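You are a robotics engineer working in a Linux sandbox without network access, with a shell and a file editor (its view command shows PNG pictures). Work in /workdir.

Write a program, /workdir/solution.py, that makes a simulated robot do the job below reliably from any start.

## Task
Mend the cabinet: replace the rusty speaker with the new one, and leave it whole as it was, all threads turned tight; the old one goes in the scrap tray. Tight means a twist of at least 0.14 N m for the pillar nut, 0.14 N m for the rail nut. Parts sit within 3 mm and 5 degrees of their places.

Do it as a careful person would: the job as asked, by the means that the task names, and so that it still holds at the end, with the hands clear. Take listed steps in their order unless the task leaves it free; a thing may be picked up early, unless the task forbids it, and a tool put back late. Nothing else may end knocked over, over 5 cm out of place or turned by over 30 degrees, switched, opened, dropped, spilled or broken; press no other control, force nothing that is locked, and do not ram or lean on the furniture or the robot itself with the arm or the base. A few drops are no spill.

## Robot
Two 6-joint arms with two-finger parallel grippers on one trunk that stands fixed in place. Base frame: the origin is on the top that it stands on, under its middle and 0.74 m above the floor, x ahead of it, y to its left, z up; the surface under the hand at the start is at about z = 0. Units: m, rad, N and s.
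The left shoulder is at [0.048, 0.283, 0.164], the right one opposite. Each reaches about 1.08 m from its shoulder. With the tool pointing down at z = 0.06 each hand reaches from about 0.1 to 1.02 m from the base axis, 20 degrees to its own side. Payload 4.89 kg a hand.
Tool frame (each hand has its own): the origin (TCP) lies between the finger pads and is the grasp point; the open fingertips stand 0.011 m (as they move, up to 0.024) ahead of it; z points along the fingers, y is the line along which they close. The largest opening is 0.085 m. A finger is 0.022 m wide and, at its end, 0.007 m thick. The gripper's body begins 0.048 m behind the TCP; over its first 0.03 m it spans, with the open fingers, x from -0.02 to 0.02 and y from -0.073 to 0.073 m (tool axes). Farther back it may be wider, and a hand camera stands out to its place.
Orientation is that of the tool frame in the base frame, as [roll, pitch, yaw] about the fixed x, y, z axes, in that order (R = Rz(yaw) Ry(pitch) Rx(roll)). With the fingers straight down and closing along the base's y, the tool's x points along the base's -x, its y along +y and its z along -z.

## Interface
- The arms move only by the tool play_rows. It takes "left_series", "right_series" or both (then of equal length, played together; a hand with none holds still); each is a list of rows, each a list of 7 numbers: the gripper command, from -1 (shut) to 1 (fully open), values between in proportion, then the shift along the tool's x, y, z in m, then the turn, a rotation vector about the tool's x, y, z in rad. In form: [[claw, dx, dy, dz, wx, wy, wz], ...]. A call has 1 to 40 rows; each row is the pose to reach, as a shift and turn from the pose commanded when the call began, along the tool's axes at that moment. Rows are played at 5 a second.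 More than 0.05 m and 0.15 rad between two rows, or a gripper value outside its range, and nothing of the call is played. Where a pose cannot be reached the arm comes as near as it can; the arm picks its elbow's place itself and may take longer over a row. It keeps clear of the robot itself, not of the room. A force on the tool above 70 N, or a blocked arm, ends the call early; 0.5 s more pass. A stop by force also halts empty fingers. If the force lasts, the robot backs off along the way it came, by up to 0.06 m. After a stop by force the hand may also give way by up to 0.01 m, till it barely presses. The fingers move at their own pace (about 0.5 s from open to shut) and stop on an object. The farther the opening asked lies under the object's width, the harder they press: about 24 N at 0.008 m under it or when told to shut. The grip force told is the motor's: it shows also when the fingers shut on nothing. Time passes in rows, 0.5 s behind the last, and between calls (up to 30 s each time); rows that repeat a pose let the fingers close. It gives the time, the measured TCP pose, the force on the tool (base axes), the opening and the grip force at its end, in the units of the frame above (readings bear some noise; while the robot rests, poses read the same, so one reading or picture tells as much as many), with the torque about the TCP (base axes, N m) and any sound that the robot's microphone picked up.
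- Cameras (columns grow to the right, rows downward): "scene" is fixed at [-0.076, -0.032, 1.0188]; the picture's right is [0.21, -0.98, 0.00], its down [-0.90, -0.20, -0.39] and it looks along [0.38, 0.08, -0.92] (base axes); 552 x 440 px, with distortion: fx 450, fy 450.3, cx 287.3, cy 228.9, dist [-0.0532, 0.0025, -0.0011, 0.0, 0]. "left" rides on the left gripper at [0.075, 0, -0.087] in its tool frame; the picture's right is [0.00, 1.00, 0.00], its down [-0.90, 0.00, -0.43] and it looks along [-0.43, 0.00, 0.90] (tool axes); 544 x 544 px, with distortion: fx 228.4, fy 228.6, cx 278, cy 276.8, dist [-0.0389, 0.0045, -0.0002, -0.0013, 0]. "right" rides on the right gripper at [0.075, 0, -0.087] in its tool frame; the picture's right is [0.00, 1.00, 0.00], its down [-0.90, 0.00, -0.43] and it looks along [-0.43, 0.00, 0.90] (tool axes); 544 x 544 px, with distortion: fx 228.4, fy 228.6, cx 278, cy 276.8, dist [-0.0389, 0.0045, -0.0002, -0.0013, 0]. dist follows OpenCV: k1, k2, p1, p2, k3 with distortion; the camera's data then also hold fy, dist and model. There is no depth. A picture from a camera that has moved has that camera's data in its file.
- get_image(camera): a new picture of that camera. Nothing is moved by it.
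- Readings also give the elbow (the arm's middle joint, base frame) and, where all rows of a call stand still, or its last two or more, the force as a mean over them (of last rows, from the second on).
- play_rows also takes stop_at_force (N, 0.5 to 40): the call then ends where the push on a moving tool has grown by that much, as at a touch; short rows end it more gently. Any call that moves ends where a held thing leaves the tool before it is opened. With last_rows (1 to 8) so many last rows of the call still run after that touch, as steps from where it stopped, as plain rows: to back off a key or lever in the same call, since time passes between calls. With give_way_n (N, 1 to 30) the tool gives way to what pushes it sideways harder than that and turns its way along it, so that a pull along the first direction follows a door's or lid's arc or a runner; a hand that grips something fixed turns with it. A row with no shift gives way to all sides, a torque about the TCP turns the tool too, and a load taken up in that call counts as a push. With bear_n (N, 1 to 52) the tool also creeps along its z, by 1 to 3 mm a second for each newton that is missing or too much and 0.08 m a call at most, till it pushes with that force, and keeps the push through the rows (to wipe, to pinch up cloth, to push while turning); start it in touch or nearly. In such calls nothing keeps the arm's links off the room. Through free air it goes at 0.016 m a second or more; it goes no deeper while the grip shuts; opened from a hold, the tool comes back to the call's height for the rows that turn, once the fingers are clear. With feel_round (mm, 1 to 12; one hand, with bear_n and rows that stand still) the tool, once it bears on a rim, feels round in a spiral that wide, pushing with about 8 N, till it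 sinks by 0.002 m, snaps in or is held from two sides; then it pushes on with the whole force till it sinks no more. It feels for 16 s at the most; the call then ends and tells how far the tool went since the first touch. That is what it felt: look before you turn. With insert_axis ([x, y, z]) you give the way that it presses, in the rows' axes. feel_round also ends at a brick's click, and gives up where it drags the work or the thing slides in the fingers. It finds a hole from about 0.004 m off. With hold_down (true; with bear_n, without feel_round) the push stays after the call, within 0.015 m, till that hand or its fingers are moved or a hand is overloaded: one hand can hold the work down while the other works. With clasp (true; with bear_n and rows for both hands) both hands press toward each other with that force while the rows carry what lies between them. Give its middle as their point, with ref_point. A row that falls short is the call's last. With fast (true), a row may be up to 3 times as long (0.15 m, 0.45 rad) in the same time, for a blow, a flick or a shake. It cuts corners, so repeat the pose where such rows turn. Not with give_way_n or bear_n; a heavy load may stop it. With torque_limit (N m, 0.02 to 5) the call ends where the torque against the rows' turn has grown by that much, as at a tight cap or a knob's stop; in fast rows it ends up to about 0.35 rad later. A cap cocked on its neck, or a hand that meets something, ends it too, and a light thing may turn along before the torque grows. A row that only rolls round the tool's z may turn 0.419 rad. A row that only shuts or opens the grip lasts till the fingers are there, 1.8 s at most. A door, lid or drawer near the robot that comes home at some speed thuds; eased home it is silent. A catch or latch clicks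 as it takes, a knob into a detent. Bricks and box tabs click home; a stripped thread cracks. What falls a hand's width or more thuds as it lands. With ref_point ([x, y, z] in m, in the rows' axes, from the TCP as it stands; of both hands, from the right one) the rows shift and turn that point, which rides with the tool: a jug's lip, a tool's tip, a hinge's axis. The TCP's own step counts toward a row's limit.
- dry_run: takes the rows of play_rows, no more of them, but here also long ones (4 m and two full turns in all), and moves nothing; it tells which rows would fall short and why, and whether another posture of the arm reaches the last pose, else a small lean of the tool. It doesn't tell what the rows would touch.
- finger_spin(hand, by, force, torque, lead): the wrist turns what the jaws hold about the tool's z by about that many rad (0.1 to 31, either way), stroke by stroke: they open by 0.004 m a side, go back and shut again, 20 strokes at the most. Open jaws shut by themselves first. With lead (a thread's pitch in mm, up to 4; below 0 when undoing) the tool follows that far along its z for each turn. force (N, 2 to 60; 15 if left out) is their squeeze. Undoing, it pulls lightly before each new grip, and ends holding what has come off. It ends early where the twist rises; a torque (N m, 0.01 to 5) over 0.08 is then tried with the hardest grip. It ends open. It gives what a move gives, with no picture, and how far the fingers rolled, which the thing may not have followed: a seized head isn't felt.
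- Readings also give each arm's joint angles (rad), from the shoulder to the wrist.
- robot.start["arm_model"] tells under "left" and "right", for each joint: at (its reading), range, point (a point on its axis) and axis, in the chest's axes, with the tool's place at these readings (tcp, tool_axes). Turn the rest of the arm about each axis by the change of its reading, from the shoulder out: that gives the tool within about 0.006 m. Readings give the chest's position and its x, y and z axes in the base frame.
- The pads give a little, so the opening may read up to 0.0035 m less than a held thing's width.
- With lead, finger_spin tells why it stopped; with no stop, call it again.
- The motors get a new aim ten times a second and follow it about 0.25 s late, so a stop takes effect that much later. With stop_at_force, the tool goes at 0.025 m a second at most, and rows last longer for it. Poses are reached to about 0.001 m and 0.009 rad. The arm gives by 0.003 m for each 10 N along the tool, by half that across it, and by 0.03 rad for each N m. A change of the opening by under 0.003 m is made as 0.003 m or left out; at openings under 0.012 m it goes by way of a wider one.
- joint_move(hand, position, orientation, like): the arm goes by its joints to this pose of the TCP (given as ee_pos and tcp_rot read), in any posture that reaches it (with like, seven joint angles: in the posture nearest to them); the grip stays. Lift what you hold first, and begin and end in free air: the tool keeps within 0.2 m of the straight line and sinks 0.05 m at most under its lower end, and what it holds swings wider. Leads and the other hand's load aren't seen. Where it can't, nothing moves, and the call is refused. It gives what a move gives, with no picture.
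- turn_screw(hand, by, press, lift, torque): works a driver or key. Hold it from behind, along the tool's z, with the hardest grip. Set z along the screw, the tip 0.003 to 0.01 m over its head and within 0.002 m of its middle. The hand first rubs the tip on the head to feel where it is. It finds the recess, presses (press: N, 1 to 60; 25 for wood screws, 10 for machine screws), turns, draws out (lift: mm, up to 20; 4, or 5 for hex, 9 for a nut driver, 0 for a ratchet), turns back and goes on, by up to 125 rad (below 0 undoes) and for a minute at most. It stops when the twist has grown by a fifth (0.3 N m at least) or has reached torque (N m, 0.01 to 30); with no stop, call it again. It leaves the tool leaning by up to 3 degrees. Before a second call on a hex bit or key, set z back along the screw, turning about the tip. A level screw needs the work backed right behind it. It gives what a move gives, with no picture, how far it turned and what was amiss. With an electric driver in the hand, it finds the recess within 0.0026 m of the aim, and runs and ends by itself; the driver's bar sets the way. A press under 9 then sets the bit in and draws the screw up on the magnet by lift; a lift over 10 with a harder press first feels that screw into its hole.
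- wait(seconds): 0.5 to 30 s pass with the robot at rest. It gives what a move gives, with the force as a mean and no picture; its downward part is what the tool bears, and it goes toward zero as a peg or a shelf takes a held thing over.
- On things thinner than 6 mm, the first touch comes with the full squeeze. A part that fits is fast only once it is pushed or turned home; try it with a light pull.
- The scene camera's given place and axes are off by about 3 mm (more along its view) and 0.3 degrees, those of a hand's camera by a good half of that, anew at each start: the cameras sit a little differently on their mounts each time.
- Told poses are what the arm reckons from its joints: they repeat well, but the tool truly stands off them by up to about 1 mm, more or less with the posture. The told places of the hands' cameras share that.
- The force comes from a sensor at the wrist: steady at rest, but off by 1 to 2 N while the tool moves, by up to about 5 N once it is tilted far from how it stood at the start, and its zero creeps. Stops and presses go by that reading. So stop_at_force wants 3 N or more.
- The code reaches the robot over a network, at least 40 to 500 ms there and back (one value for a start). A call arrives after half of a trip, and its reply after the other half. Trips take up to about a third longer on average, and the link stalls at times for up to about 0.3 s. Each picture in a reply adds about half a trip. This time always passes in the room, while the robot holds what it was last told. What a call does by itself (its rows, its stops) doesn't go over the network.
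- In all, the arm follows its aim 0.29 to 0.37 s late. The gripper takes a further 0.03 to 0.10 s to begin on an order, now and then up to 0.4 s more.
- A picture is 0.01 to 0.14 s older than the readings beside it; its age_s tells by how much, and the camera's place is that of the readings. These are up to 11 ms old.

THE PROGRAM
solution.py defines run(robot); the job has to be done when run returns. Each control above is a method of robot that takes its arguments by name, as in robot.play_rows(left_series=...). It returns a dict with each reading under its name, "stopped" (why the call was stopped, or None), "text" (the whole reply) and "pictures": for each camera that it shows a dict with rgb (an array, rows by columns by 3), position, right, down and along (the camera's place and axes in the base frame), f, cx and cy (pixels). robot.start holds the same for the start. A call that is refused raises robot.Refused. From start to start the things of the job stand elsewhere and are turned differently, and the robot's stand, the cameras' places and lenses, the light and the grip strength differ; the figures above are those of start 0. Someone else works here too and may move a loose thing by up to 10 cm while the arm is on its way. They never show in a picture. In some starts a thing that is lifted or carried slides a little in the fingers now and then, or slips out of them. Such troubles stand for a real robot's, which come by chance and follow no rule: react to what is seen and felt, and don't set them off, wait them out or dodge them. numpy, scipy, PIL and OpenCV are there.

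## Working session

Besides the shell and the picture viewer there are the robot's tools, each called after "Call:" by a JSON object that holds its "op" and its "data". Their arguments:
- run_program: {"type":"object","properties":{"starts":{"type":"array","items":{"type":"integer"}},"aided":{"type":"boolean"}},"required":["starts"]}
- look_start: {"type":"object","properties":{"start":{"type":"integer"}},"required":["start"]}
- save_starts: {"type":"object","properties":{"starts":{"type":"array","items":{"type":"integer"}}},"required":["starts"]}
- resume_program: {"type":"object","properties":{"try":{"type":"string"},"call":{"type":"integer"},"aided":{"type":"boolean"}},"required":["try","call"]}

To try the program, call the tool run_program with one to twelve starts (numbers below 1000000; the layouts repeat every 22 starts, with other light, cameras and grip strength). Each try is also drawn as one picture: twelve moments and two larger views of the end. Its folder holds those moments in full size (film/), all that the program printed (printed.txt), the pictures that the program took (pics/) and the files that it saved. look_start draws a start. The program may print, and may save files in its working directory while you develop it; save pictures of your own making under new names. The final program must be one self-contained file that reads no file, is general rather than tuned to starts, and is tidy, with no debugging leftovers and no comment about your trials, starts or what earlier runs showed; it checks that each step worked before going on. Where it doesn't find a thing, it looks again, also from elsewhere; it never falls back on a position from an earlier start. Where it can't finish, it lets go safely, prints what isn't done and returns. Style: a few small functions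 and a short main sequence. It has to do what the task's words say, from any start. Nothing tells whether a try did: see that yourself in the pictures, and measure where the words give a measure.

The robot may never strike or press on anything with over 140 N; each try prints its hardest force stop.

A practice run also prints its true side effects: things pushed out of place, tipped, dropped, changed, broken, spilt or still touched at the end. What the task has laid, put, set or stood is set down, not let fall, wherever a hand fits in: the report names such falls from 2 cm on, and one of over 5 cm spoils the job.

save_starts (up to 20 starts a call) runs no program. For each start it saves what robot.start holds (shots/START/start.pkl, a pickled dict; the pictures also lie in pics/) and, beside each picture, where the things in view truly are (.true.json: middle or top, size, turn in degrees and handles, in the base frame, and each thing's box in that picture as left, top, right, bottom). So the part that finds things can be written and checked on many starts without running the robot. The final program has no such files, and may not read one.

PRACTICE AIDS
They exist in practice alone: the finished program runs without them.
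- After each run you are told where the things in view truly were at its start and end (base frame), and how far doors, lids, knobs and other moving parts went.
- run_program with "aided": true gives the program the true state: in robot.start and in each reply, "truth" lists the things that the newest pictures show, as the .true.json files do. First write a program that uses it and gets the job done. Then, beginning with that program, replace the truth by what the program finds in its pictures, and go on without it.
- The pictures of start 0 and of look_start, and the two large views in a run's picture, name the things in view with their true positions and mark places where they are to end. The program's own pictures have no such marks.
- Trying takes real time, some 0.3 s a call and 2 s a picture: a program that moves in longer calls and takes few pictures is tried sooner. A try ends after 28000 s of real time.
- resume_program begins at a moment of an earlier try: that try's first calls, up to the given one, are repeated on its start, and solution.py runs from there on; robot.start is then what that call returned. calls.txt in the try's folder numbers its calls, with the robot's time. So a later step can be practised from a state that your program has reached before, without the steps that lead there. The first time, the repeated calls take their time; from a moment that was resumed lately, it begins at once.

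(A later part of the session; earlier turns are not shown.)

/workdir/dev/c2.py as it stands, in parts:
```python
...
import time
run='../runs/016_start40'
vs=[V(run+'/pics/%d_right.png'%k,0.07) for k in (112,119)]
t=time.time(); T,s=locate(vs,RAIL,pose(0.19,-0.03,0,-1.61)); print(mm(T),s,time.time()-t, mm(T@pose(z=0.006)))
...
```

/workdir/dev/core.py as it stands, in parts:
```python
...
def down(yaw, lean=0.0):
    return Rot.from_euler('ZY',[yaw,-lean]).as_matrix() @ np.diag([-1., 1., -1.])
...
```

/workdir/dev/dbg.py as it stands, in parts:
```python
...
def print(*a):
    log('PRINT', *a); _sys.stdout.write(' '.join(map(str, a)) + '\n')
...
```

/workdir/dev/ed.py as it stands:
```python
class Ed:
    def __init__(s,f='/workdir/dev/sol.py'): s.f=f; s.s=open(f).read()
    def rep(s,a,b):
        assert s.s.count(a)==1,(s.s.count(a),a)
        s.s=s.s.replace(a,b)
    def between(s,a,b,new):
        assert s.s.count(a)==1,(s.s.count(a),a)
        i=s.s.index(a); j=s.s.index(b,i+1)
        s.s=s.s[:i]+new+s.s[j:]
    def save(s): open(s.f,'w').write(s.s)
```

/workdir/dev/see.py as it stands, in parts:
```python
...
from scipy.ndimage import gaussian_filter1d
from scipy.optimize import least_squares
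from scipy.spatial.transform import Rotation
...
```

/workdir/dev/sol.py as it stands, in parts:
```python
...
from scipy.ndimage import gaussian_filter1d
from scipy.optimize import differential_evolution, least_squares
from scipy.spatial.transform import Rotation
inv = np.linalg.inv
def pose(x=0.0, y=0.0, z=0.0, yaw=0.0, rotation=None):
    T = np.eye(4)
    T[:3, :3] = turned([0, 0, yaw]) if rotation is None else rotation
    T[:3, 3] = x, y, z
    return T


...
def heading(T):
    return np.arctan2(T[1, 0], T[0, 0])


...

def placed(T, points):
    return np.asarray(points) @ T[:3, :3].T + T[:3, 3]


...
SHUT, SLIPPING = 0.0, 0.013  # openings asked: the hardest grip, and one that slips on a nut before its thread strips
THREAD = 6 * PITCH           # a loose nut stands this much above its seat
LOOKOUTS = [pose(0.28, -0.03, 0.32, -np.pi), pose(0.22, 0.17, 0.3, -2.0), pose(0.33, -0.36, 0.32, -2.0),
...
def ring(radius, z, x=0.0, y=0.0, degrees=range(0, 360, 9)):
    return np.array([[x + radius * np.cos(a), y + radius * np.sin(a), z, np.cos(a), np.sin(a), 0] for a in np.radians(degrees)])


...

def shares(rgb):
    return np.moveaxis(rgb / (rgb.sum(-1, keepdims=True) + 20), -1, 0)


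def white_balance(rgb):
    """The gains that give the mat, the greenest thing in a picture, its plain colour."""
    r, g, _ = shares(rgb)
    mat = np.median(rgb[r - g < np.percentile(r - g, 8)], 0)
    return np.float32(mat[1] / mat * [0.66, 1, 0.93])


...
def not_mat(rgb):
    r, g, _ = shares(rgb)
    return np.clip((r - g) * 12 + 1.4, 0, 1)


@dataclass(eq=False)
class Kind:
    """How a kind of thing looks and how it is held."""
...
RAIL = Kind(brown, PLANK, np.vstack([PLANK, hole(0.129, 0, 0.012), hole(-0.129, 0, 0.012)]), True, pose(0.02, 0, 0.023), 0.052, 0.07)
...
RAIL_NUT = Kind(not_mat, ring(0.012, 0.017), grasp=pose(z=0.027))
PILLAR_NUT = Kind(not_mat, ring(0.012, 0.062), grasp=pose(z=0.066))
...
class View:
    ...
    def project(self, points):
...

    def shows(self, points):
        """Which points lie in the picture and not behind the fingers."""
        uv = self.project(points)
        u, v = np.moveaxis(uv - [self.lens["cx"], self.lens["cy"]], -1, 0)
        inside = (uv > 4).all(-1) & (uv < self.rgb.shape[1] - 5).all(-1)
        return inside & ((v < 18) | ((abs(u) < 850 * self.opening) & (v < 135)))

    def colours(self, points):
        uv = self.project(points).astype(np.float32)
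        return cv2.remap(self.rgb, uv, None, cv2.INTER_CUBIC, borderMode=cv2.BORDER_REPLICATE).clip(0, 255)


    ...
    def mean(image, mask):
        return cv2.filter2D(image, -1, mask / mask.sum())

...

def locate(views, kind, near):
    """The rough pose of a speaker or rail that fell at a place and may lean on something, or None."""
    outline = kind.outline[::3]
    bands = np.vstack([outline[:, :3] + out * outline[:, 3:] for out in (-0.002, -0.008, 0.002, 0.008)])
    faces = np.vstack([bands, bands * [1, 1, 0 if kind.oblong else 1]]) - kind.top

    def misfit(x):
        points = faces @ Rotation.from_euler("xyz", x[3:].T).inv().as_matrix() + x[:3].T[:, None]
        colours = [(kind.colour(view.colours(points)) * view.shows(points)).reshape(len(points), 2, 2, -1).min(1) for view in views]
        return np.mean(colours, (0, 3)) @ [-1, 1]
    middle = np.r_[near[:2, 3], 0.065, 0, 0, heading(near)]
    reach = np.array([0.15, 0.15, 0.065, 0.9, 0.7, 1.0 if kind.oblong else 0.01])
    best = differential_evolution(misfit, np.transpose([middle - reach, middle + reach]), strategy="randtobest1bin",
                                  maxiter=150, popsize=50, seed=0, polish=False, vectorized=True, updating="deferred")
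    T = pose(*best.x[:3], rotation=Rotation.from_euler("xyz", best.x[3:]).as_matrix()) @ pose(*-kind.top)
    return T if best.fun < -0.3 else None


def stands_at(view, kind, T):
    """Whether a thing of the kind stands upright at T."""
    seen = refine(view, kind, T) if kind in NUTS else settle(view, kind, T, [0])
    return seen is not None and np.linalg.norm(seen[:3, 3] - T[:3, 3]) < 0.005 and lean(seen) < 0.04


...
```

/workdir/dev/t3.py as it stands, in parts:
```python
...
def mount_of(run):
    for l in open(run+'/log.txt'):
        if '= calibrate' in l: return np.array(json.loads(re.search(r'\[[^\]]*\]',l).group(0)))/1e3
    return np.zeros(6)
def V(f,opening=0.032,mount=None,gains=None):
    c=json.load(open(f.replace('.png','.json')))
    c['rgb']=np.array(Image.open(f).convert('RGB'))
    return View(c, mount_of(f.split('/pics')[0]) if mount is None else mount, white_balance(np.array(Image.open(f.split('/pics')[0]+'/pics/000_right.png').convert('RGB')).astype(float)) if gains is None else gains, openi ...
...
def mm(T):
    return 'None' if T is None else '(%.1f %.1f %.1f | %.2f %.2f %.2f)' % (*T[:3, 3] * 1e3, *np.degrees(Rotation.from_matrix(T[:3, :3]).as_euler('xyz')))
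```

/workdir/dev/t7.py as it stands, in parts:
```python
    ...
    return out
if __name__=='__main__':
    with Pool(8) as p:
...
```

View /tmp/m.png

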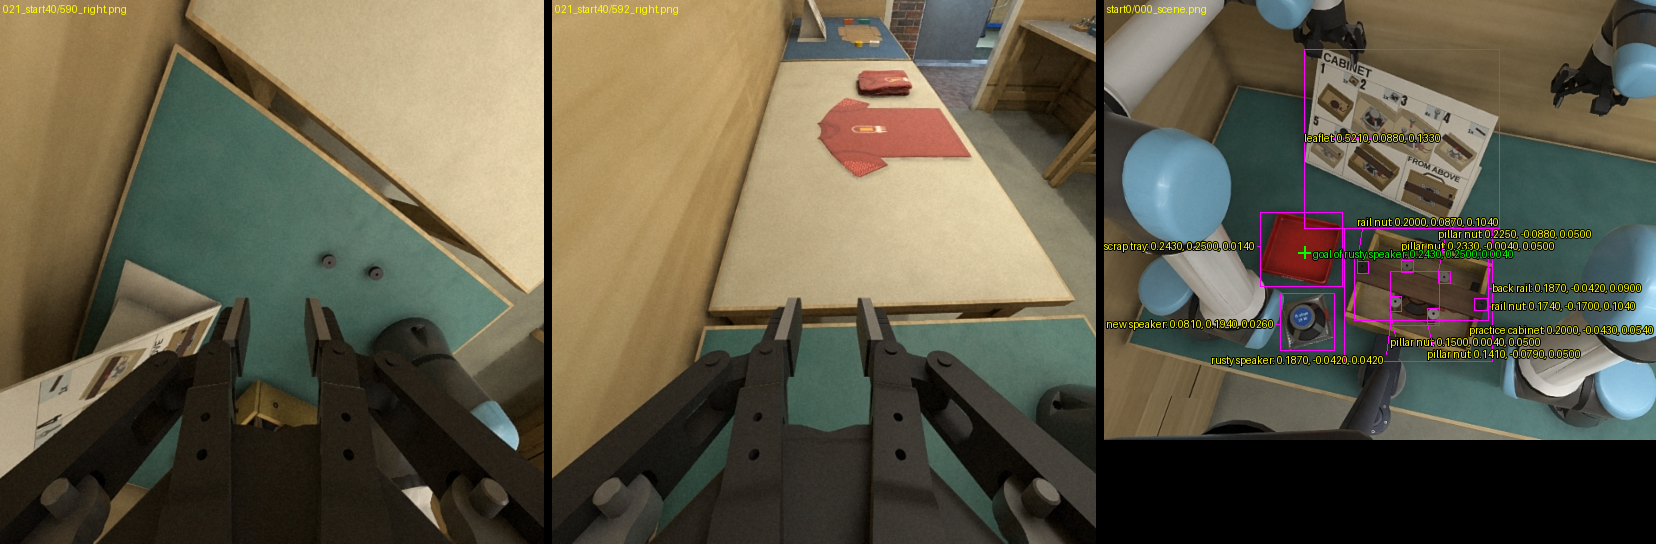

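```bash
cd /workdir/dev; cp sol.py sol_v4.py; cat > e1.py <<'E'
from ed import Ed
e=Ed()
e.rep('from scipy.optimize import differential_evolution, least_squares','from scipy.optimize import least_squares')
e.rep('''def placed(T, points):''','''def unit(vectors):
    return vectors / np.linalg.norm(vectors, axis=-1, keepdims=True)


def placed(T, points):''')
e.rep('''def shares(rgb):''','''def silhouette(height):
    """Edge points of a nut round the middle of its head, with x turned along the line of sight."""
    def cap(radius, z, degrees):
        return [[radius * c, radius * s, z, 0.85 * c, s, 0.85 * c] for c, s in ring(1, 0, degrees=degrees)[:, :2]]
    foot = HEAD / 2 - height
    stem = [row for z in np.arange(foot + 0.002, -0.007, 0.006) for row in cap(0.0055, z, (90, 270))] + cap(0.0055, foot, [180])
    return np.array(stem + cap(0.0115, HEAD / 2, range(-90, 91, 30)) + cap(0.0115, -HEAD / 2, (90, 110, 135, 225, 250, 270)))


def shares(rgb):''')
e.rep('''THREAD = 6''','''HEAD = 0.011                 # the thickness of a nut's head
THREAD = 6''')
e.rep('''@dataclass(eq=False)
class Kind:''','''def grey(rgb):
    r, _, b = shares(rgb)
    return not_mat(rgb) * np.clip((0.14 - abs(r - b)) * 14, 0, 1)


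@dataclass(eq=False)
class Kind:''')
e.between('def locate(','def stands_at','''def climb(score, middle, reach, step):
    """The best-scoring numbers within reach of the middle, and their score, by a random search that narrows down."""
    random = np.random.default_rng(0)
    x = middle + reach * random.uniform(-1, 1, (80000, len(middle)))
    for keep in np.geomspace(1000, 20, 16).astype(int):
        scores = np.concatenate([score(chunk) for chunk in np.array_split(x, len(x) // 1000 + 1)])
        x, step = x[np.argsort(-scores)[:keep]], step * 0.85
        x = np.vstack([x, np.clip(np.tile(x, (8, 1)) + step * random.normal(size=(8 * keep, len(middle))), middle - reach, middle + reach)])
    return x[0], scores.max()


def bands(outline, width):
    """Points just inside an outline, then as many just outside it."""
    return np.vstack([outline[:, :3] + out * outline[:, 3:] for out in (-0.002, -width, 0.002, width)])


def locate(views, kind, near):
    """The rough pose of a speaker or rail that fell at a place and may lean on something, or None."""
    masks, top = [view.mask(kind.colour) for view in views], bands(kind.outline[::3], 0.008)
    faces = np.vstack([top, top * [1, 1, 0 if kind.oblong else 1]]) - kind.top

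    def score(x):
        points = faces @ Rotation.from_euler("xyz", x[:, 3:]).inv().as_matrix() + x[:, None, :3]
        return np.mean([view.sample(mask, points).reshape(len(x), 2, 2, -1).min(1) for view, mask in zip(views, masks)], (0, 3)) @ [1, -1]
    x, best = climb(score, np.r_[near[:2, 3], 0.065, 0, 0, heading(near)], np.array([0.15, 0.15, 0.065, 0.9, 0.7, 1.0 * kind.oblong]),
                    np.repeat([0.012, 0.15], 3))
    return pose(*x[:3], rotation=Rotation.from_euler("xyz", x[3:]).as_matrix()) @ pose(*-kind.top) if best > 0.3 else None


def locate_nut(views, kind, near, others):
    """The middle of a fallen nut's head and the way its top points, or None. others are the tops of known look-alikes."""
    masks, outline = [view.mask(grey) for view in views], bands(silhouette(kind.top[2]), 0.005)

    def contrast(view, mask, head, axis):
        ray = head - view.camera[:3, 3]
        side = unit(np.cross(ray, axis) * np.sign((ray * axis).sum(1, keepdims=True)))
        points = outline @ np.stack([np.cross(side, axis), side, axis], 1) + head[:, None]
        return view.sample(mask, points).reshape(len(head), 2, -1).mean(2) @ [1, -1]

    def score(x):
        taken = sum(np.linalg.norm(x[:, :3] - other, axis=1) < 0.022 for other in others)
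        return np.mean([contrast(view, mask, x[:, :3], unit(x[:, 3:])) for view, mask in zip(views, masks)], 0) - taken
    x, best = climb(score, np.r_[near[:2, 3], 0.055, 0, 0, 0], np.array([0.15, 0.15, 0.05, 1, 1, 1]), np.repeat([0.008, 0.25], 3))
    return x[:3], unit(x[3:]), best


''')
e.rep('''    def shows(self, points):
        """Which points lie in the picture and not behind the fingers."""
        uv = self.project(points)
        u, v = np.moveaxis(uv - [self.lens["cx"], self.lens["cy"]], -1, 0)
        inside = (uv > 4).all(-1) & (uv < self.rgb.shape[1] - 5).all(-1)
        return inside & ((v < 18) | ((abs(u) < 850 * self.opening) & (v < 135)))

    def colours(self, points):
        uv = self.project(points).astype(np.float32)
        return cv2.remap(self.rgb, uv, None, cv2.INTER_CUBIC, borderMode=cv2.BORDER_REPLICATE).clip(0, 255)
''','''    def clear(self, uv):
        """Which pixels lie in the picture and not behind the fingers."""
        u, v = np.moveaxis(uv - [self.lens["cx"], self.lens["cy"]], -1, 0)
        inside = (uv > 4).all(-1) & (uv < self.rgb.shape[1] - 5).all(-1)
        return inside & ((v < 18) | ((abs(u) < 850 * self.opening) & (v < 135)))

    def shows(self, points):
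        return self.clear(self.project(points))

    def mask(self, colour):
        """The picture as the share of a colour, with nothing where the fingers are."""
        return np.float32(colour(self.rgb) * self.clear(np.indices(self.rgb.shape[1::-1]).T))

    def sample(self, image, points):
        return cv2.remap(image, self.project(points).astype(np.float32), None, cv2.INTER_CUBIC, borderMode=cv2.BORDER_REPLICATE)

    def colours(self, points):
        return self.sample(self.rgb, points).clip(0, 255)
''')
e.save()
E
python3 e1.py; cat > c4.py <<'E'
from t3 import *
import time,sol
def draw(vs,res,kind):
    out=[]
    for v in vs:
        im=np.repeat((v.mask(grey)*255).astype(np.uint8)[...,None],3,2); im=(0.5*im+0.5*v.rgb.clip(0,255)).astype(np.uint8)
        for h,a,s in res:
            p=v.project(np.array([h+a*0.0055,h-a*(kind.top[2]-0.0055)])).round().astype(int)
            cv2.line(im,tuple(p[0]),tuple(p[1]),(255,0,0),1); cv2.circle(im,tuple(p[0]),2,(255,0,0),-1)
        out.append(im)
    return np.hstack(out)
def show(r,kind):
    h,a,s=r; c=h-a*(kind.top[2]/2-0.0055)
    print('centre',(c*1e3).round(1),'tilt %.0f yaw %.0f score %.2f'%(np.degrees(np.arccos(a[2])),np.degrees(np.arctan2(a[1],a[0])),s))
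if __name__=='__main__':
    g=white_balance(np.array(Image.open('../runs/014_start66/pics/000_right.png').convert('RGB')).astype(float)); m=mount_of('../runs/014_start66')
    vs=[V('../runs/015_start66/pics/%d_right.png'%k,0.032,m,g) for k in (450,453)]
    others=[np.array([0.223,-0.089,0.081])]; res=[]
    for i in range(3):
        t=time.time(); r=locate_nut(vs,PILLAR_NUT,pose(0.19,-0.05),others); show(r,PILLAR_NUT); others.append(r[0]); res.append(r); print(time.time()-t)
    r=locate_nut(vs,RAIL_NUT,pose(0.19,-0.05),others); show(r,RAIL_NUT)
    Image.fromarray(draw(vs,res,PILLAR_NUT)).save('/tmp/m.png')
    run='../runs/016_start40'
    vs=[V(run+'/pics/%d_right.png'%k,0.07) for k in (112,119)]
    t=time.time(); T=locate(vs,RAIL,pose(0.19,-0.03,0,-1.61)); print(mm(T),time.time()-t, mm(T@pose(z=0.006)))
E
python3 c4.py
```

```text
centre [354.6 -43.1  59.9] tilt 50 yaw -138 score 0.68
3.0539114475250244
centre [160.3  26.3  26.9] tilt 88 yaw 9 score 0.74
3.0234012603759766
centre [342.4 -33.2  79.2] tilt 56 yaw -135 score 0.64
2.895970344543457
centre [224.9 -92.9  60.8] tilt 118 yaw 34 score 0.57
(199.4 -10.4 103.4 | -41.52 -3.14 -91.96) 9.70916199684143 (203.4 -10.3 107.9 | -41.52 -3.14 -91.96)
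```

```bash
cd /workdir && wc -l dev/sol.py && sed -n 1,420p dev/sol.py
```

```text
927 dev/sol.py
"""Replaces the cabinet's rusty speaker with the new one, using the right hand and its camera.

Poses are 4 x 4 matrices with z up. A part's origin is the middle of its foot. The hand's
pose is the tool frame turned over about its x, so that x points to the camera.
"""
from dataclasses import dataclass, replace

import cv2
import numpy as np
from scipy.ndimage import gaussian_filter1d
from scipy.optimize import least_squares
from scipy.spatial.transform import Rotation

inv = np.linalg.inv


def pose(x=0.0, y=0.0, z=0.0, yaw=0.0, rotation=None):
    T = np.eye(4)
    T[:3, :3] = turned([0, 0, yaw]) if rotation is None else rotation
    T[:3, 3] = x, y, z
    return T


def turned(vector):
    return Rotation.from_rotvec(vector).as_matrix()


def heading(T):
    return np.arctan2(T[1, 0], T[0, 0])


def nearest(angle, to):
    return to + (angle - to + np.pi) % (2 * np.pi) - np.pi


def lean(T):
    return np.arccos(min(T[2, 2], 1.0))


def apart(A, B):
    return np.linalg.norm(A[:2, 3] - B[:2, 3])


def unit(vectors):
    return vectors / np.linalg.norm(vectors, axis=-1, keepdims=True)


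def placed(T, points):
    return np.asarray(points) @ T[:3, :3].T + T[:3, 3]


def at_height(T, z):
    return pose(z=z - T[2, 3]) @ T


FLIP = np.diag([1.0, -1.0, -1.0, 1.0])
CAMERA = pose(0.075, 0, 0.0878, rotation=np.transpose([[0, -1, 0], [-0.90297, 0, 0.4297], [-0.4297, 0, -0.90297]]))
HIGH = 0.2                   # with the hand this high, a held part clears the cabinet
WRIST_MIDDLE = -2.6          # the heading round which the wrist has half a turn either way
TRAY_FLOOR = 0.004
EIGHTH = np.pi / 4           # a nut has a flat every eighth of a turn
PITCH = 0.0008
SHUT, SLIPPING = 0.0, 0.013  # openings asked: the hardest grip, and one that slips on a nut before its thread strips
HEAD = 0.011                 # the thickness of a nut's head
THREAD = 6 * PITCH           # a loose nut stands this much above its seat
LOOKOUTS = [pose(0.28, -0.03, 0.32, -np.pi), pose(0.22, 0.17, 0.3, -2.0), pose(0.33, -0.36, 0.32, -2.0),
            pose(0.45, -0.42, 0.34, -np.pi), pose(0.25, -0.15, 0.32, -4.2)]
NUT_SPOTS = [pose(0.3 + 0.007 * k, -0.26 - 0.045 * k, 0, -1.8) for k in range(6, -1, -1)] + [pose(0.42, -0.57, 0, -2.4), pose(0.6, -0.43, 0, -2.4)]
RAIL_SPOTS = [pose(0.48, -0.475, 0, -0.8), pose(0.49, -0.5, 0, -np.pi)]


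class Trouble(Exception):
    """A step that could not be done."""


class Astray(Trouble):
    """A part is not where it should be, and has to be taken anew."""


# ---------------------------------------------------------------- the things

def box(half_x, half_y, z, outward=1):
    """Edge points of a rectangle, as rows of place and normal."""
    xs, ys = (np.arange(0.003, half - 0.004, 0.004) for half in (half_x, half_y))
    return np.array([[a * x, b * half_y, z, 0, b * outward, 0] for x in xs for a in (1, -1) for b in (1, -1)]
                    + [[a * half_x, b * y, z, a * outward, 0, 0] for y in ys for a in (1, -1) for b in (1, -1)])


def ring(radius, z, x=0.0, y=0.0, degrees=range(0, 360, 9)):
    return np.array([[x + radius * np.cos(a), y + radius * np.sin(a), z, np.cos(a), np.sin(a), 0] for a in np.radians(degrees)])


def hole(x, y, z):
    return ring(0.003, z, x, y, range(0, 360, 30))


def silhouette(height):
    """Edge points of a nut round the middle of its head, with x turned along the line of sight."""
    def cap(radius, z, degrees):
        return [[radius * c, radius * s, z, 0.85 * c, s, 0.85 * c] for c, s in ring(1, 0, degrees=degrees)[:, :2]]
    foot = HEAD / 2 - height
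    stem = [row for z in np.arange(foot + 0.002, -0.007, 0.006) for row in cap(0.0055, z, (90, 270))] + cap(0.0055, foot, [180])
    return np.array(stem + cap(0.0115, HEAD / 2, range(-90, 91, 30)) + cap(0.0115, -HEAD / 2, (90, 110, 135, 225, 250, 270)))


def shares(rgb):
    return np.moveaxis(rgb / (rgb.sum(-1, keepdims=True) + 20), -1, 0)


def white_balance(rgb):
    """The gains that give the mat, the greenest thing in a picture, its plain colour."""
    r, g, _ = shares(rgb)
    mat = np.median(rgb[r - g < np.percentile(r - g, 8)], 0)
    return np.float32(mat[1] / mat * [0.66, 1, 0.93])


def yellow(rgb):
    return np.clip(rgb[..., :2].min(-1) - rgb[..., 2], 0, None) / 100


def red(rgb):
    r, g, b = shares(rgb)
    return np.clip((r - np.maximum(g, b)) * 5 - 1, 0, 1)


def blue(rgb):
    r, g, b = shares(rgb)
    return np.clip((b - np.maximum(r, g)) * 10 - 0.5, 0, 1)


def brown(rgb):
    r, g, b = shares(rgb)
    return np.clip(np.min([(r - 2 * g + b) * 25 + 0.8, (r - b) * 12 - 0.4, (g - r) * 15 + 4.5], 0), 0, 1)


def not_mat(rgb):
    r, g, _ = shares(rgb)
    return np.clip((r - g) * 12 + 1.4, 0, 1)


def grey(rgb):
    r, _, b = shares(rgb)
    return not_mat(rgb) * np.clip((0.14 - abs(r - b)) * 14, 0, 1)


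@dataclass(eq=False)
class Kind:
    """How a kind of thing looks and how it is held."""
    colour: callable            # tells it from what lies round it
    outline: np.ndarray         # the edge of that colour
    edges: np.ndarray = None    # what its exact pose is fitted to; a nut goes by its bore instead
    oblong: bool = False
    grasp: np.ndarray = None    # the hand's pose on it
    width: float = 0.022
    opening: float = 0.032      # the jaws round it

    @property
    def top(self):
        return np.array([0, 0, self.outline[0, 2]])


RIM, FLANGE, LABEL, PLANK = box(0.1338, 0.1032, 0.084), box(0.052, 0.052, 0.003), ring(0.02, 0.052), box(0.139, 0.026, 0.012)
CABINET = Kind(yellow, np.vstack([RIM, box(0.123, 0.093, 0.084, -1)]), RIM, True)
TRAY = Kind(red, box(0.08, 0.075, 0.028), box(0.08, 0.075, 0.028), True)
RAIL = Kind(brown, PLANK, np.vstack([PLANK, hole(0.129, 0, 0.012), hole(-0.129, 0, 0.012)]), True, pose(0.02, 0, 0.023), 0.052, 0.07)
CONE = ring(0.0436, 0.003, degrees=[a for a in range(-96, 97, 4) if not 30 < abs(a) < 58])
SPEAKER = Kind(blue, LABEL, np.vstack([FLANGE[FLANGE[:, 0] > -0.01], LABEL, CONE, hole(0.042, 0.042, 0.003), hole(0.042, -0.042, 0.003)]),
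               False, pose(z=0.057), 0.056, 0.075)
OLD_SPEAKER = replace(SPEAKER, colour=brown, outline=FLANGE, oblong=True)
RAIL_NUT = Kind(not_mat, ring(0.012, 0.017), grasp=pose(z=0.027))
PILLAR_NUT = Kind(not_mat, ring(0.012, 0.062), grasp=pose(z=0.066))
NUTS = RAIL_NUT, PILLAR_NUT


@dataclass(eq=False)
class Part:
    name: str
    kind: Kind
    home: np.ndarray = None     # its place in the cabinet's frame
    stud_top: float = 0.0       # how high the studs reach that it goes over
    at: np.ndarray = None       # its place on the bench
    loose: bool = False         # whether a nut is off its thread
    held: np.ndarray = None     # its pose in the hand


# ---------------------------------------------------------------- seeing

class View:
    """A picture of the hand's camera. mount corrects the camera's told place on the hand."""

    def __init__(self, picture, mount, gains, opening):
        self.lens, self.opening = picture, opening
        self.rgb = picture["rgb"] * gains
        axes = Rotation.from_matrix(np.transpose([picture[k] for k in ("right", "down", "along")]))
        self.told = pose(*picture["position"], rotation=axes.as_matrix())
        self.hand = self.told @ inv(CAMERA)
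        self.set_mount(mount)

    def set_mount(self, mount):
        self.camera = self.told @ pose(*mount[:3], rotation=turned(mount[3:]))
        return self

    def project(self, points):
        c = self.lens
        q = (points - self.camera[:3, 3]) @ self.camera[:3, :3]
        x, y = (np.clip(q[..., i] / np.maximum(q[..., 2], 1e-3), -2, 2) for i in (0, 1))
        k1, k2, p1, p2, _ = c["dist"]
        r = x * x + y * y
        gain = 1 + k1 * r + k2 * r * r
        return np.stack([c["f"] * (x * gain + 2 * p1 * x * y + p2 * (r + 2 * x * x)) + c["cx"],
                         c["fy"] * (y * gain + p1 * (r + 2 * y * y) + 2 * p2 * x * y) + c["cy"]], -1)

    def clear(self, uv):
        """Which pixels lie in the picture and not behind the fingers."""
        u, v = np.moveaxis(uv - [self.lens["cx"], self.lens["cy"]], -1, 0)
        inside = (uv > 4).all(-1) & (uv < self.rgb.shape[1] - 5).all(-1)
        return inside & ((v < 18) | ((abs(u) < 850 * self.opening) & (v < 135)))

    def shows(self, points):
        return self.clear(self.project(points))

    def mask(self, colour):
        """The picture as the share of a colour, with nothing where the fingers are."""
        return np.float32(colour(self.rgb) * self.clear(np.indices(self.rgb.shape[1::-1]).T))

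    def sample(self, image, points):
        return cv2.remap(image, self.project(points).astype(np.float32), None, cv2.INTER_CUBIC, borderMode=cv2.BORDER_REPLICATE)

    def colours(self, points):
        return self.sample(self.rgb, points).clip(0, 255)


def grid(centre, half, step):
    """A level square of points round the centre."""
    a = np.arange(-round(half / step), round(half / step) + 1) * step
    x, y = np.meshgrid(a, a)
    return np.stack([x, y, 0 * x], -1) + centre


def matches(view, kind, near, reach):
    """Poses within reach of a guess where the kind's colour fills its outline, likeliest first."""
    size = np.linalg.norm(kind.outline[:, :2], axis=1).max()
    step = 0.003 if kind.oblong else 0.001
    n = int(size / step) + 4
    points = grid(near[:3, 3] + kind.top, reach + size + 0.01, step)
    colour = kind.colour(view.colours(points)) * view.shows(points)
    yaws = heading(near) + (np.radians(np.arange(-90, 90, 2.5)) if kind.oblong else np.zeros(1))
    scores = []
    for yaw in yaws:
        kernel = np.zeros((2 * n + 1, 2 * n + 1), np.float32)
        for side in (-1, 1):
            xy = placed(pose(yaw=yaw), kind.outline[:, :3] + 1.7 * step * side * kind.outline[:, 3:])
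            np.add.at(kernel, tuple(np.round(xy[:, 1::-1].T / step).astype(int) + n), -side / len(xy))
        scores.append(cv2.filter2D(colour, -1, kernel))
    best, turn = np.max(scores, 0), np.argmax(scores, 0)
    distance = np.linalg.norm(points[..., :2] - near[:2, 3], axis=-1)
    best = best - 0.5 * distance
    peaks = (best == cv2.dilate(best, np.ones((15, 15)))) & (best > 0.25) & (distance < reach)
    found = sorted(zip(*np.nonzero(peaks)), key=lambda k: 2 * distance[k] - best[k])
    return [pose(*points[k][:2], near[2, 3], yaws[turn[k]]) for k in found[:12]]


def edge_offsets(view, points, normals, reach, pixel):
    """How far along each normal the strongest step in colour lies, and whether there is one."""
    t = np.arange(-8 * (reach + 2), 8 * (reach + 2) + 1) * pixel / 8
    colours = view.colours(points[:, None] + t[:, None] * normals[:, None])
    slope = np.linalg.norm(gaussian_filter1d(colours, 6, axis=1, order=1), axis=2)[:, 16:-16]
    k = slope.argmax(1)
    return t[16:-16][k], (slope.max(1) > 0.6) & (k > 0) & (k < slope.shape[1] - 1)


def fit(view, edges, guess, level=True):
    """The pose that lays the edges on the picture's, and the share of them that agree."""
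    T, total = guess, np.zeros(6)
    slack = np.array([0.01, 0.01, 1e-5, 1e-5, 1e-5, 0.1] if level else [0.01, 0.01, 0.003, 0.05, 0.05, 0.1])
    for reach in (5, 3, 2, 2):
        seen = edges[view.shows(placed(T, edges[:, :3]))]
        if len(seen) < 0.3 * len(edges):
            return T, 0.0
        points, normals = placed(T, seen[:, :3]), seen[:, 3:] @ T[:3, :3].T
        rays = points - view.camera[:3, 3]
        pixel = np.median(np.linalg.norm(rays, axis=1)) / view.lens["f"]
        offset, clear = edge_offsets(view, points, normals, reach, pixel)
        along = normals - np.outer((normals * rays).sum(1) / (rays @ T[:3, 2]), T[:3, 2])
        A, change = np.hstack([along, np.cross(points - T[:3, 3], along)]), np.zeros(6)
        for width in np.geomspace(reach, reach / 3, 6) * pixel:
            weight = clear / (1 + ((offset - A @ change) / width) ** 2) ** 2 / pixel ** 2
            change = np.linalg.solve(A.T * weight @ A + np.diag(slack ** -2), A.T * weight @ offset - total / slack ** 2)
        T, total = pose(*T[:3, 3] + change[:3], rotation=turned(change[3:]) @ T[:3, :3]), total + change
    return T, np.mean(clear & (abs(offset - A @ change) < pixel))


def bore(view, guess, reach=0.006):
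    """The middle of the dark bore in a nut's top, at the height of the guess, or None."""
    def mean(image, mask):
        return cv2.filter2D(image, -1, mask / mask.sum())

    points = grid(guess, reach + 0.01, 0.0004)
    light = np.log(view.colours(points).mean(-1) + 8)
    r = np.linalg.norm(grid(0, 0.0088, 0.0004), axis=-1)
    core, top = r < 0.002, (r > 0.004) & (r < 0.008)
    spread = np.sqrt(np.maximum(mean(light ** 2, top) - mean(light, top) ** 2, 0))
    score = (mean(light, top) - mean(light, core) - 2 * spread) * (np.linalg.norm(points - guess, axis=-1) < reach)
    if score.max() < 0.15:
        return None
    middle, around = points[np.unravel_index(score.argmax(), score.shape)], grid(0, 0.007, 0.0002)
    r, plane = np.linalg.norm(around, axis=-1), around + [0, 0, 1]
    for _ in range(4):
        light, top = view.colours(middle + around).mean(-1), (r > 0.0045) & (r < 0.007)
        dark = 1 - light / np.maximum(plane @ np.linalg.lstsq(plane[top], light[top], rcond=None)[0], 1)
        weight = (np.clip(dark / max(np.percentile(dark[r < 0.002], 70), 0.01), 0.15, 0.8) - 0.15) * (r < 0.0042)
        middle = middle + np.tensordot(weight, around, 2) / (weight.sum() + 1e-9)
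    return middle


def terminal_yaw(view, T):
    """The way in which a speaker's red terminal points, or None."""
    a = np.radians(np.arange(0, 360, 2))
    points = T[:3, 3] + np.array([[[r * np.cos(b), r * np.sin(b), 0.012] for b in a] for r in (0.047, 0.0495, 0.052)])
    redness = gaussian_filter1d((red(view.colours(points)) * view.shows(points)).max(0), 7, mode="wrap")
    return a[redness.argmax()] if redness.max() > 0.2 else None


def refine(view, kind, guess):
    """The exact pose of a thing that seems to stand at the guess, or None if it isn't there."""
    if kind in NUTS:
        middle = bore(view, placed(guess, kind.top))
        return None if middle is None else pose(*middle - kind.top, heading(guess))
    if kind is SPEAKER:
        yaw = terminal_yaw(view, guess)
        if yaw is None:
            return None
        guess = pose(*guess[:3, 3], yaw)
    T, agree = fit(view, kind.edges, guess)
    return T if agree > 0.45 else None


def find(view, kind, near, reach, others=()):
    """The pose of a thing within reach of a guess, or None. others are the tops of known look-alikes."""
    for guess in matches(view, kind, near, reach):
        pixel = view.project(placed(guess, kind.top))
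        if all(np.linalg.norm(view.project(other) - pixel) > 8 for other in others):
            T = refine(view, kind, guess)
            if T is not None:
                return T
    return None


def settle(view, kind, guess, heights):
    """The pose of a speaker or rail that may be at any of the heights over the guess and a little askew, or None."""
    nudges = [pose()] + [T for a in (-1, 1) for T in (pose(0.005 * a), pose(yaw=0.1 * a), pose(rotation=turned([0, 0.1 * a, 0])))]
    fits = [fit(view, kind.edges, pose(z=z) @ guess @ nudge, level=False) for z in heights for nudge in nudges]
    T, agree = max(fits, key=lambda f: f[1] * view.shows(placed(f[0], kind.edges[:, :3])).sum())
    return T if agree > 0.6 else None


def climb(score, middle, reach, step):
    """The best-scoring numbers within reach of the middle, and their score, by a random search that narrows down."""
    random = np.random.default_rng(0)
    x = middle + reach * random.uniform(-1, 1, (80000, len(middle)))
    for keep in np.geomspace(1000, 20, 16).astype(int):
        scores = np.concatenate([score(chunk) for chunk in np.array_split(x, len(x) // 1000 + 1)])
        x, step = x[np.argsort(-scores)[:keep]], step * 0.85
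        x = np.vstack([x, np.clip(np.tile(x, (8, 1)) + step * random.normal(size=(8 * keep, len(middle))), middle - reach, middle + reach)])
    return x[0], scores.max()


def bands(outline, width):
    """Points just inside an outline, then as many just outside it."""
    return np.vstack([outline[:, :3] + out * outline[:, 3:] for out in (-0.002, -width, 0.002, width)])


def locate(views, kind, near):
    """The rough pose of a speaker or rail that fell at a place and may lean on something, or None."""
    masks, top = [view.mask(kind.colour) for view in views], bands(kind.outline[::3], 0.008)
    faces = np.vstack([top, top * [1, 1, 0 if kind.oblong else 1]]) - kind.top

    def score(x):
        points = faces @ Rotation.from_euler("xyz", x[:, 3:]).inv().as_matrix() + x[:, None, :3]
        return np.mean([view.sample(mask, points).reshape(len(x), 2, 2, -1).min(1) for view, mask in zip(views, masks)], (0, 3)) @ [1, -1]
    x, best = climb(score, np.r_[near[:2, 3], 0.065, 0, 0, heading(near)], np.array([0.15, 0.15, 0.065, 0.9, 0.7, 1.0 * kind.oblong]),
                    np.repeat([0.012, 0.15], 3))
    return pose(*x[:3], rotation=Rotation.from_euler("xyz", x[3:]).as_matrix()) @ pose(*-kind.top) if best > 0.3 else None


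def locate_nut(views, kind, near, others):
    """The middle of a fallen nut's head and the way its top points, or None. others are the tops of known look-alikes."""
    masks, outline = [view.mask(grey) for view in views], bands(silhouette(kind.top[2]), 0.005)

    def contrast(view, mask, head, axis):
        ray = head - view.camera[:3, 3]
        side = unit(np.cross(ray, axis) * np.sign((ray * axis).sum(1, keepdims=True)))
        points = outline @ np.stack([np.cross(side, axis), side, axis], 1) + head[:, None]
        return view.sample(mask, points).reshape(len(head), 2, -1).mean(2) @ [1, -1]

    def score(x):
        taken = sum(np.linalg.norm(x[:, :3] - other, axis=1) < 0.022 for other in others)
        return np.mean([contrast(view, mask, x[:, :3], unit(x[:, 3:])) for view, mask in zip(views, masks)], 0) - taken
    x, best = climb(score, np.r_[near[:2, 3], 0.055, 0, 0, 0], np.array([0.15, 0.15, 0.05, 1, 1, 1]), np.repeat([0.008, 0.25], 3))
    return x[:3], unit(x[3:]), best


def stands_at(view, kind, T):
    """Whether a thing of the kind stands upright at T."""
    seen = refine(view, kind, T) if kind in NUTS else settle(view, kind, T, [0])
    return seen is not None and np.linalg.norm(seen[:3, 3] - T[:3, 3]) < 0.005 and lean(seen) < 0.04


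def in_hand(view, part):
    """The pose of the held part in the hand, which may have slid since it was last seen."""
    kind, guess = part.kind, view.hand @ part.held
    if kind not in NUTS:
        T = settle(view, kind, guess, [0, 0.004, -0.004, -0.008, -0.012])
        return part.held if T is None else inv(view.hand) @ T
    top = placed(guess, kind.top)
    middle = bore(view, top, 0.008)
    if middle is None:
        return part.held
    ray = middle - view.camera[:3, 3]
    return pose(z=ray[2] * (top - middle)[:2] @ ray[:2] / (ray[:2] @ ray[:2])) @ part.held
```

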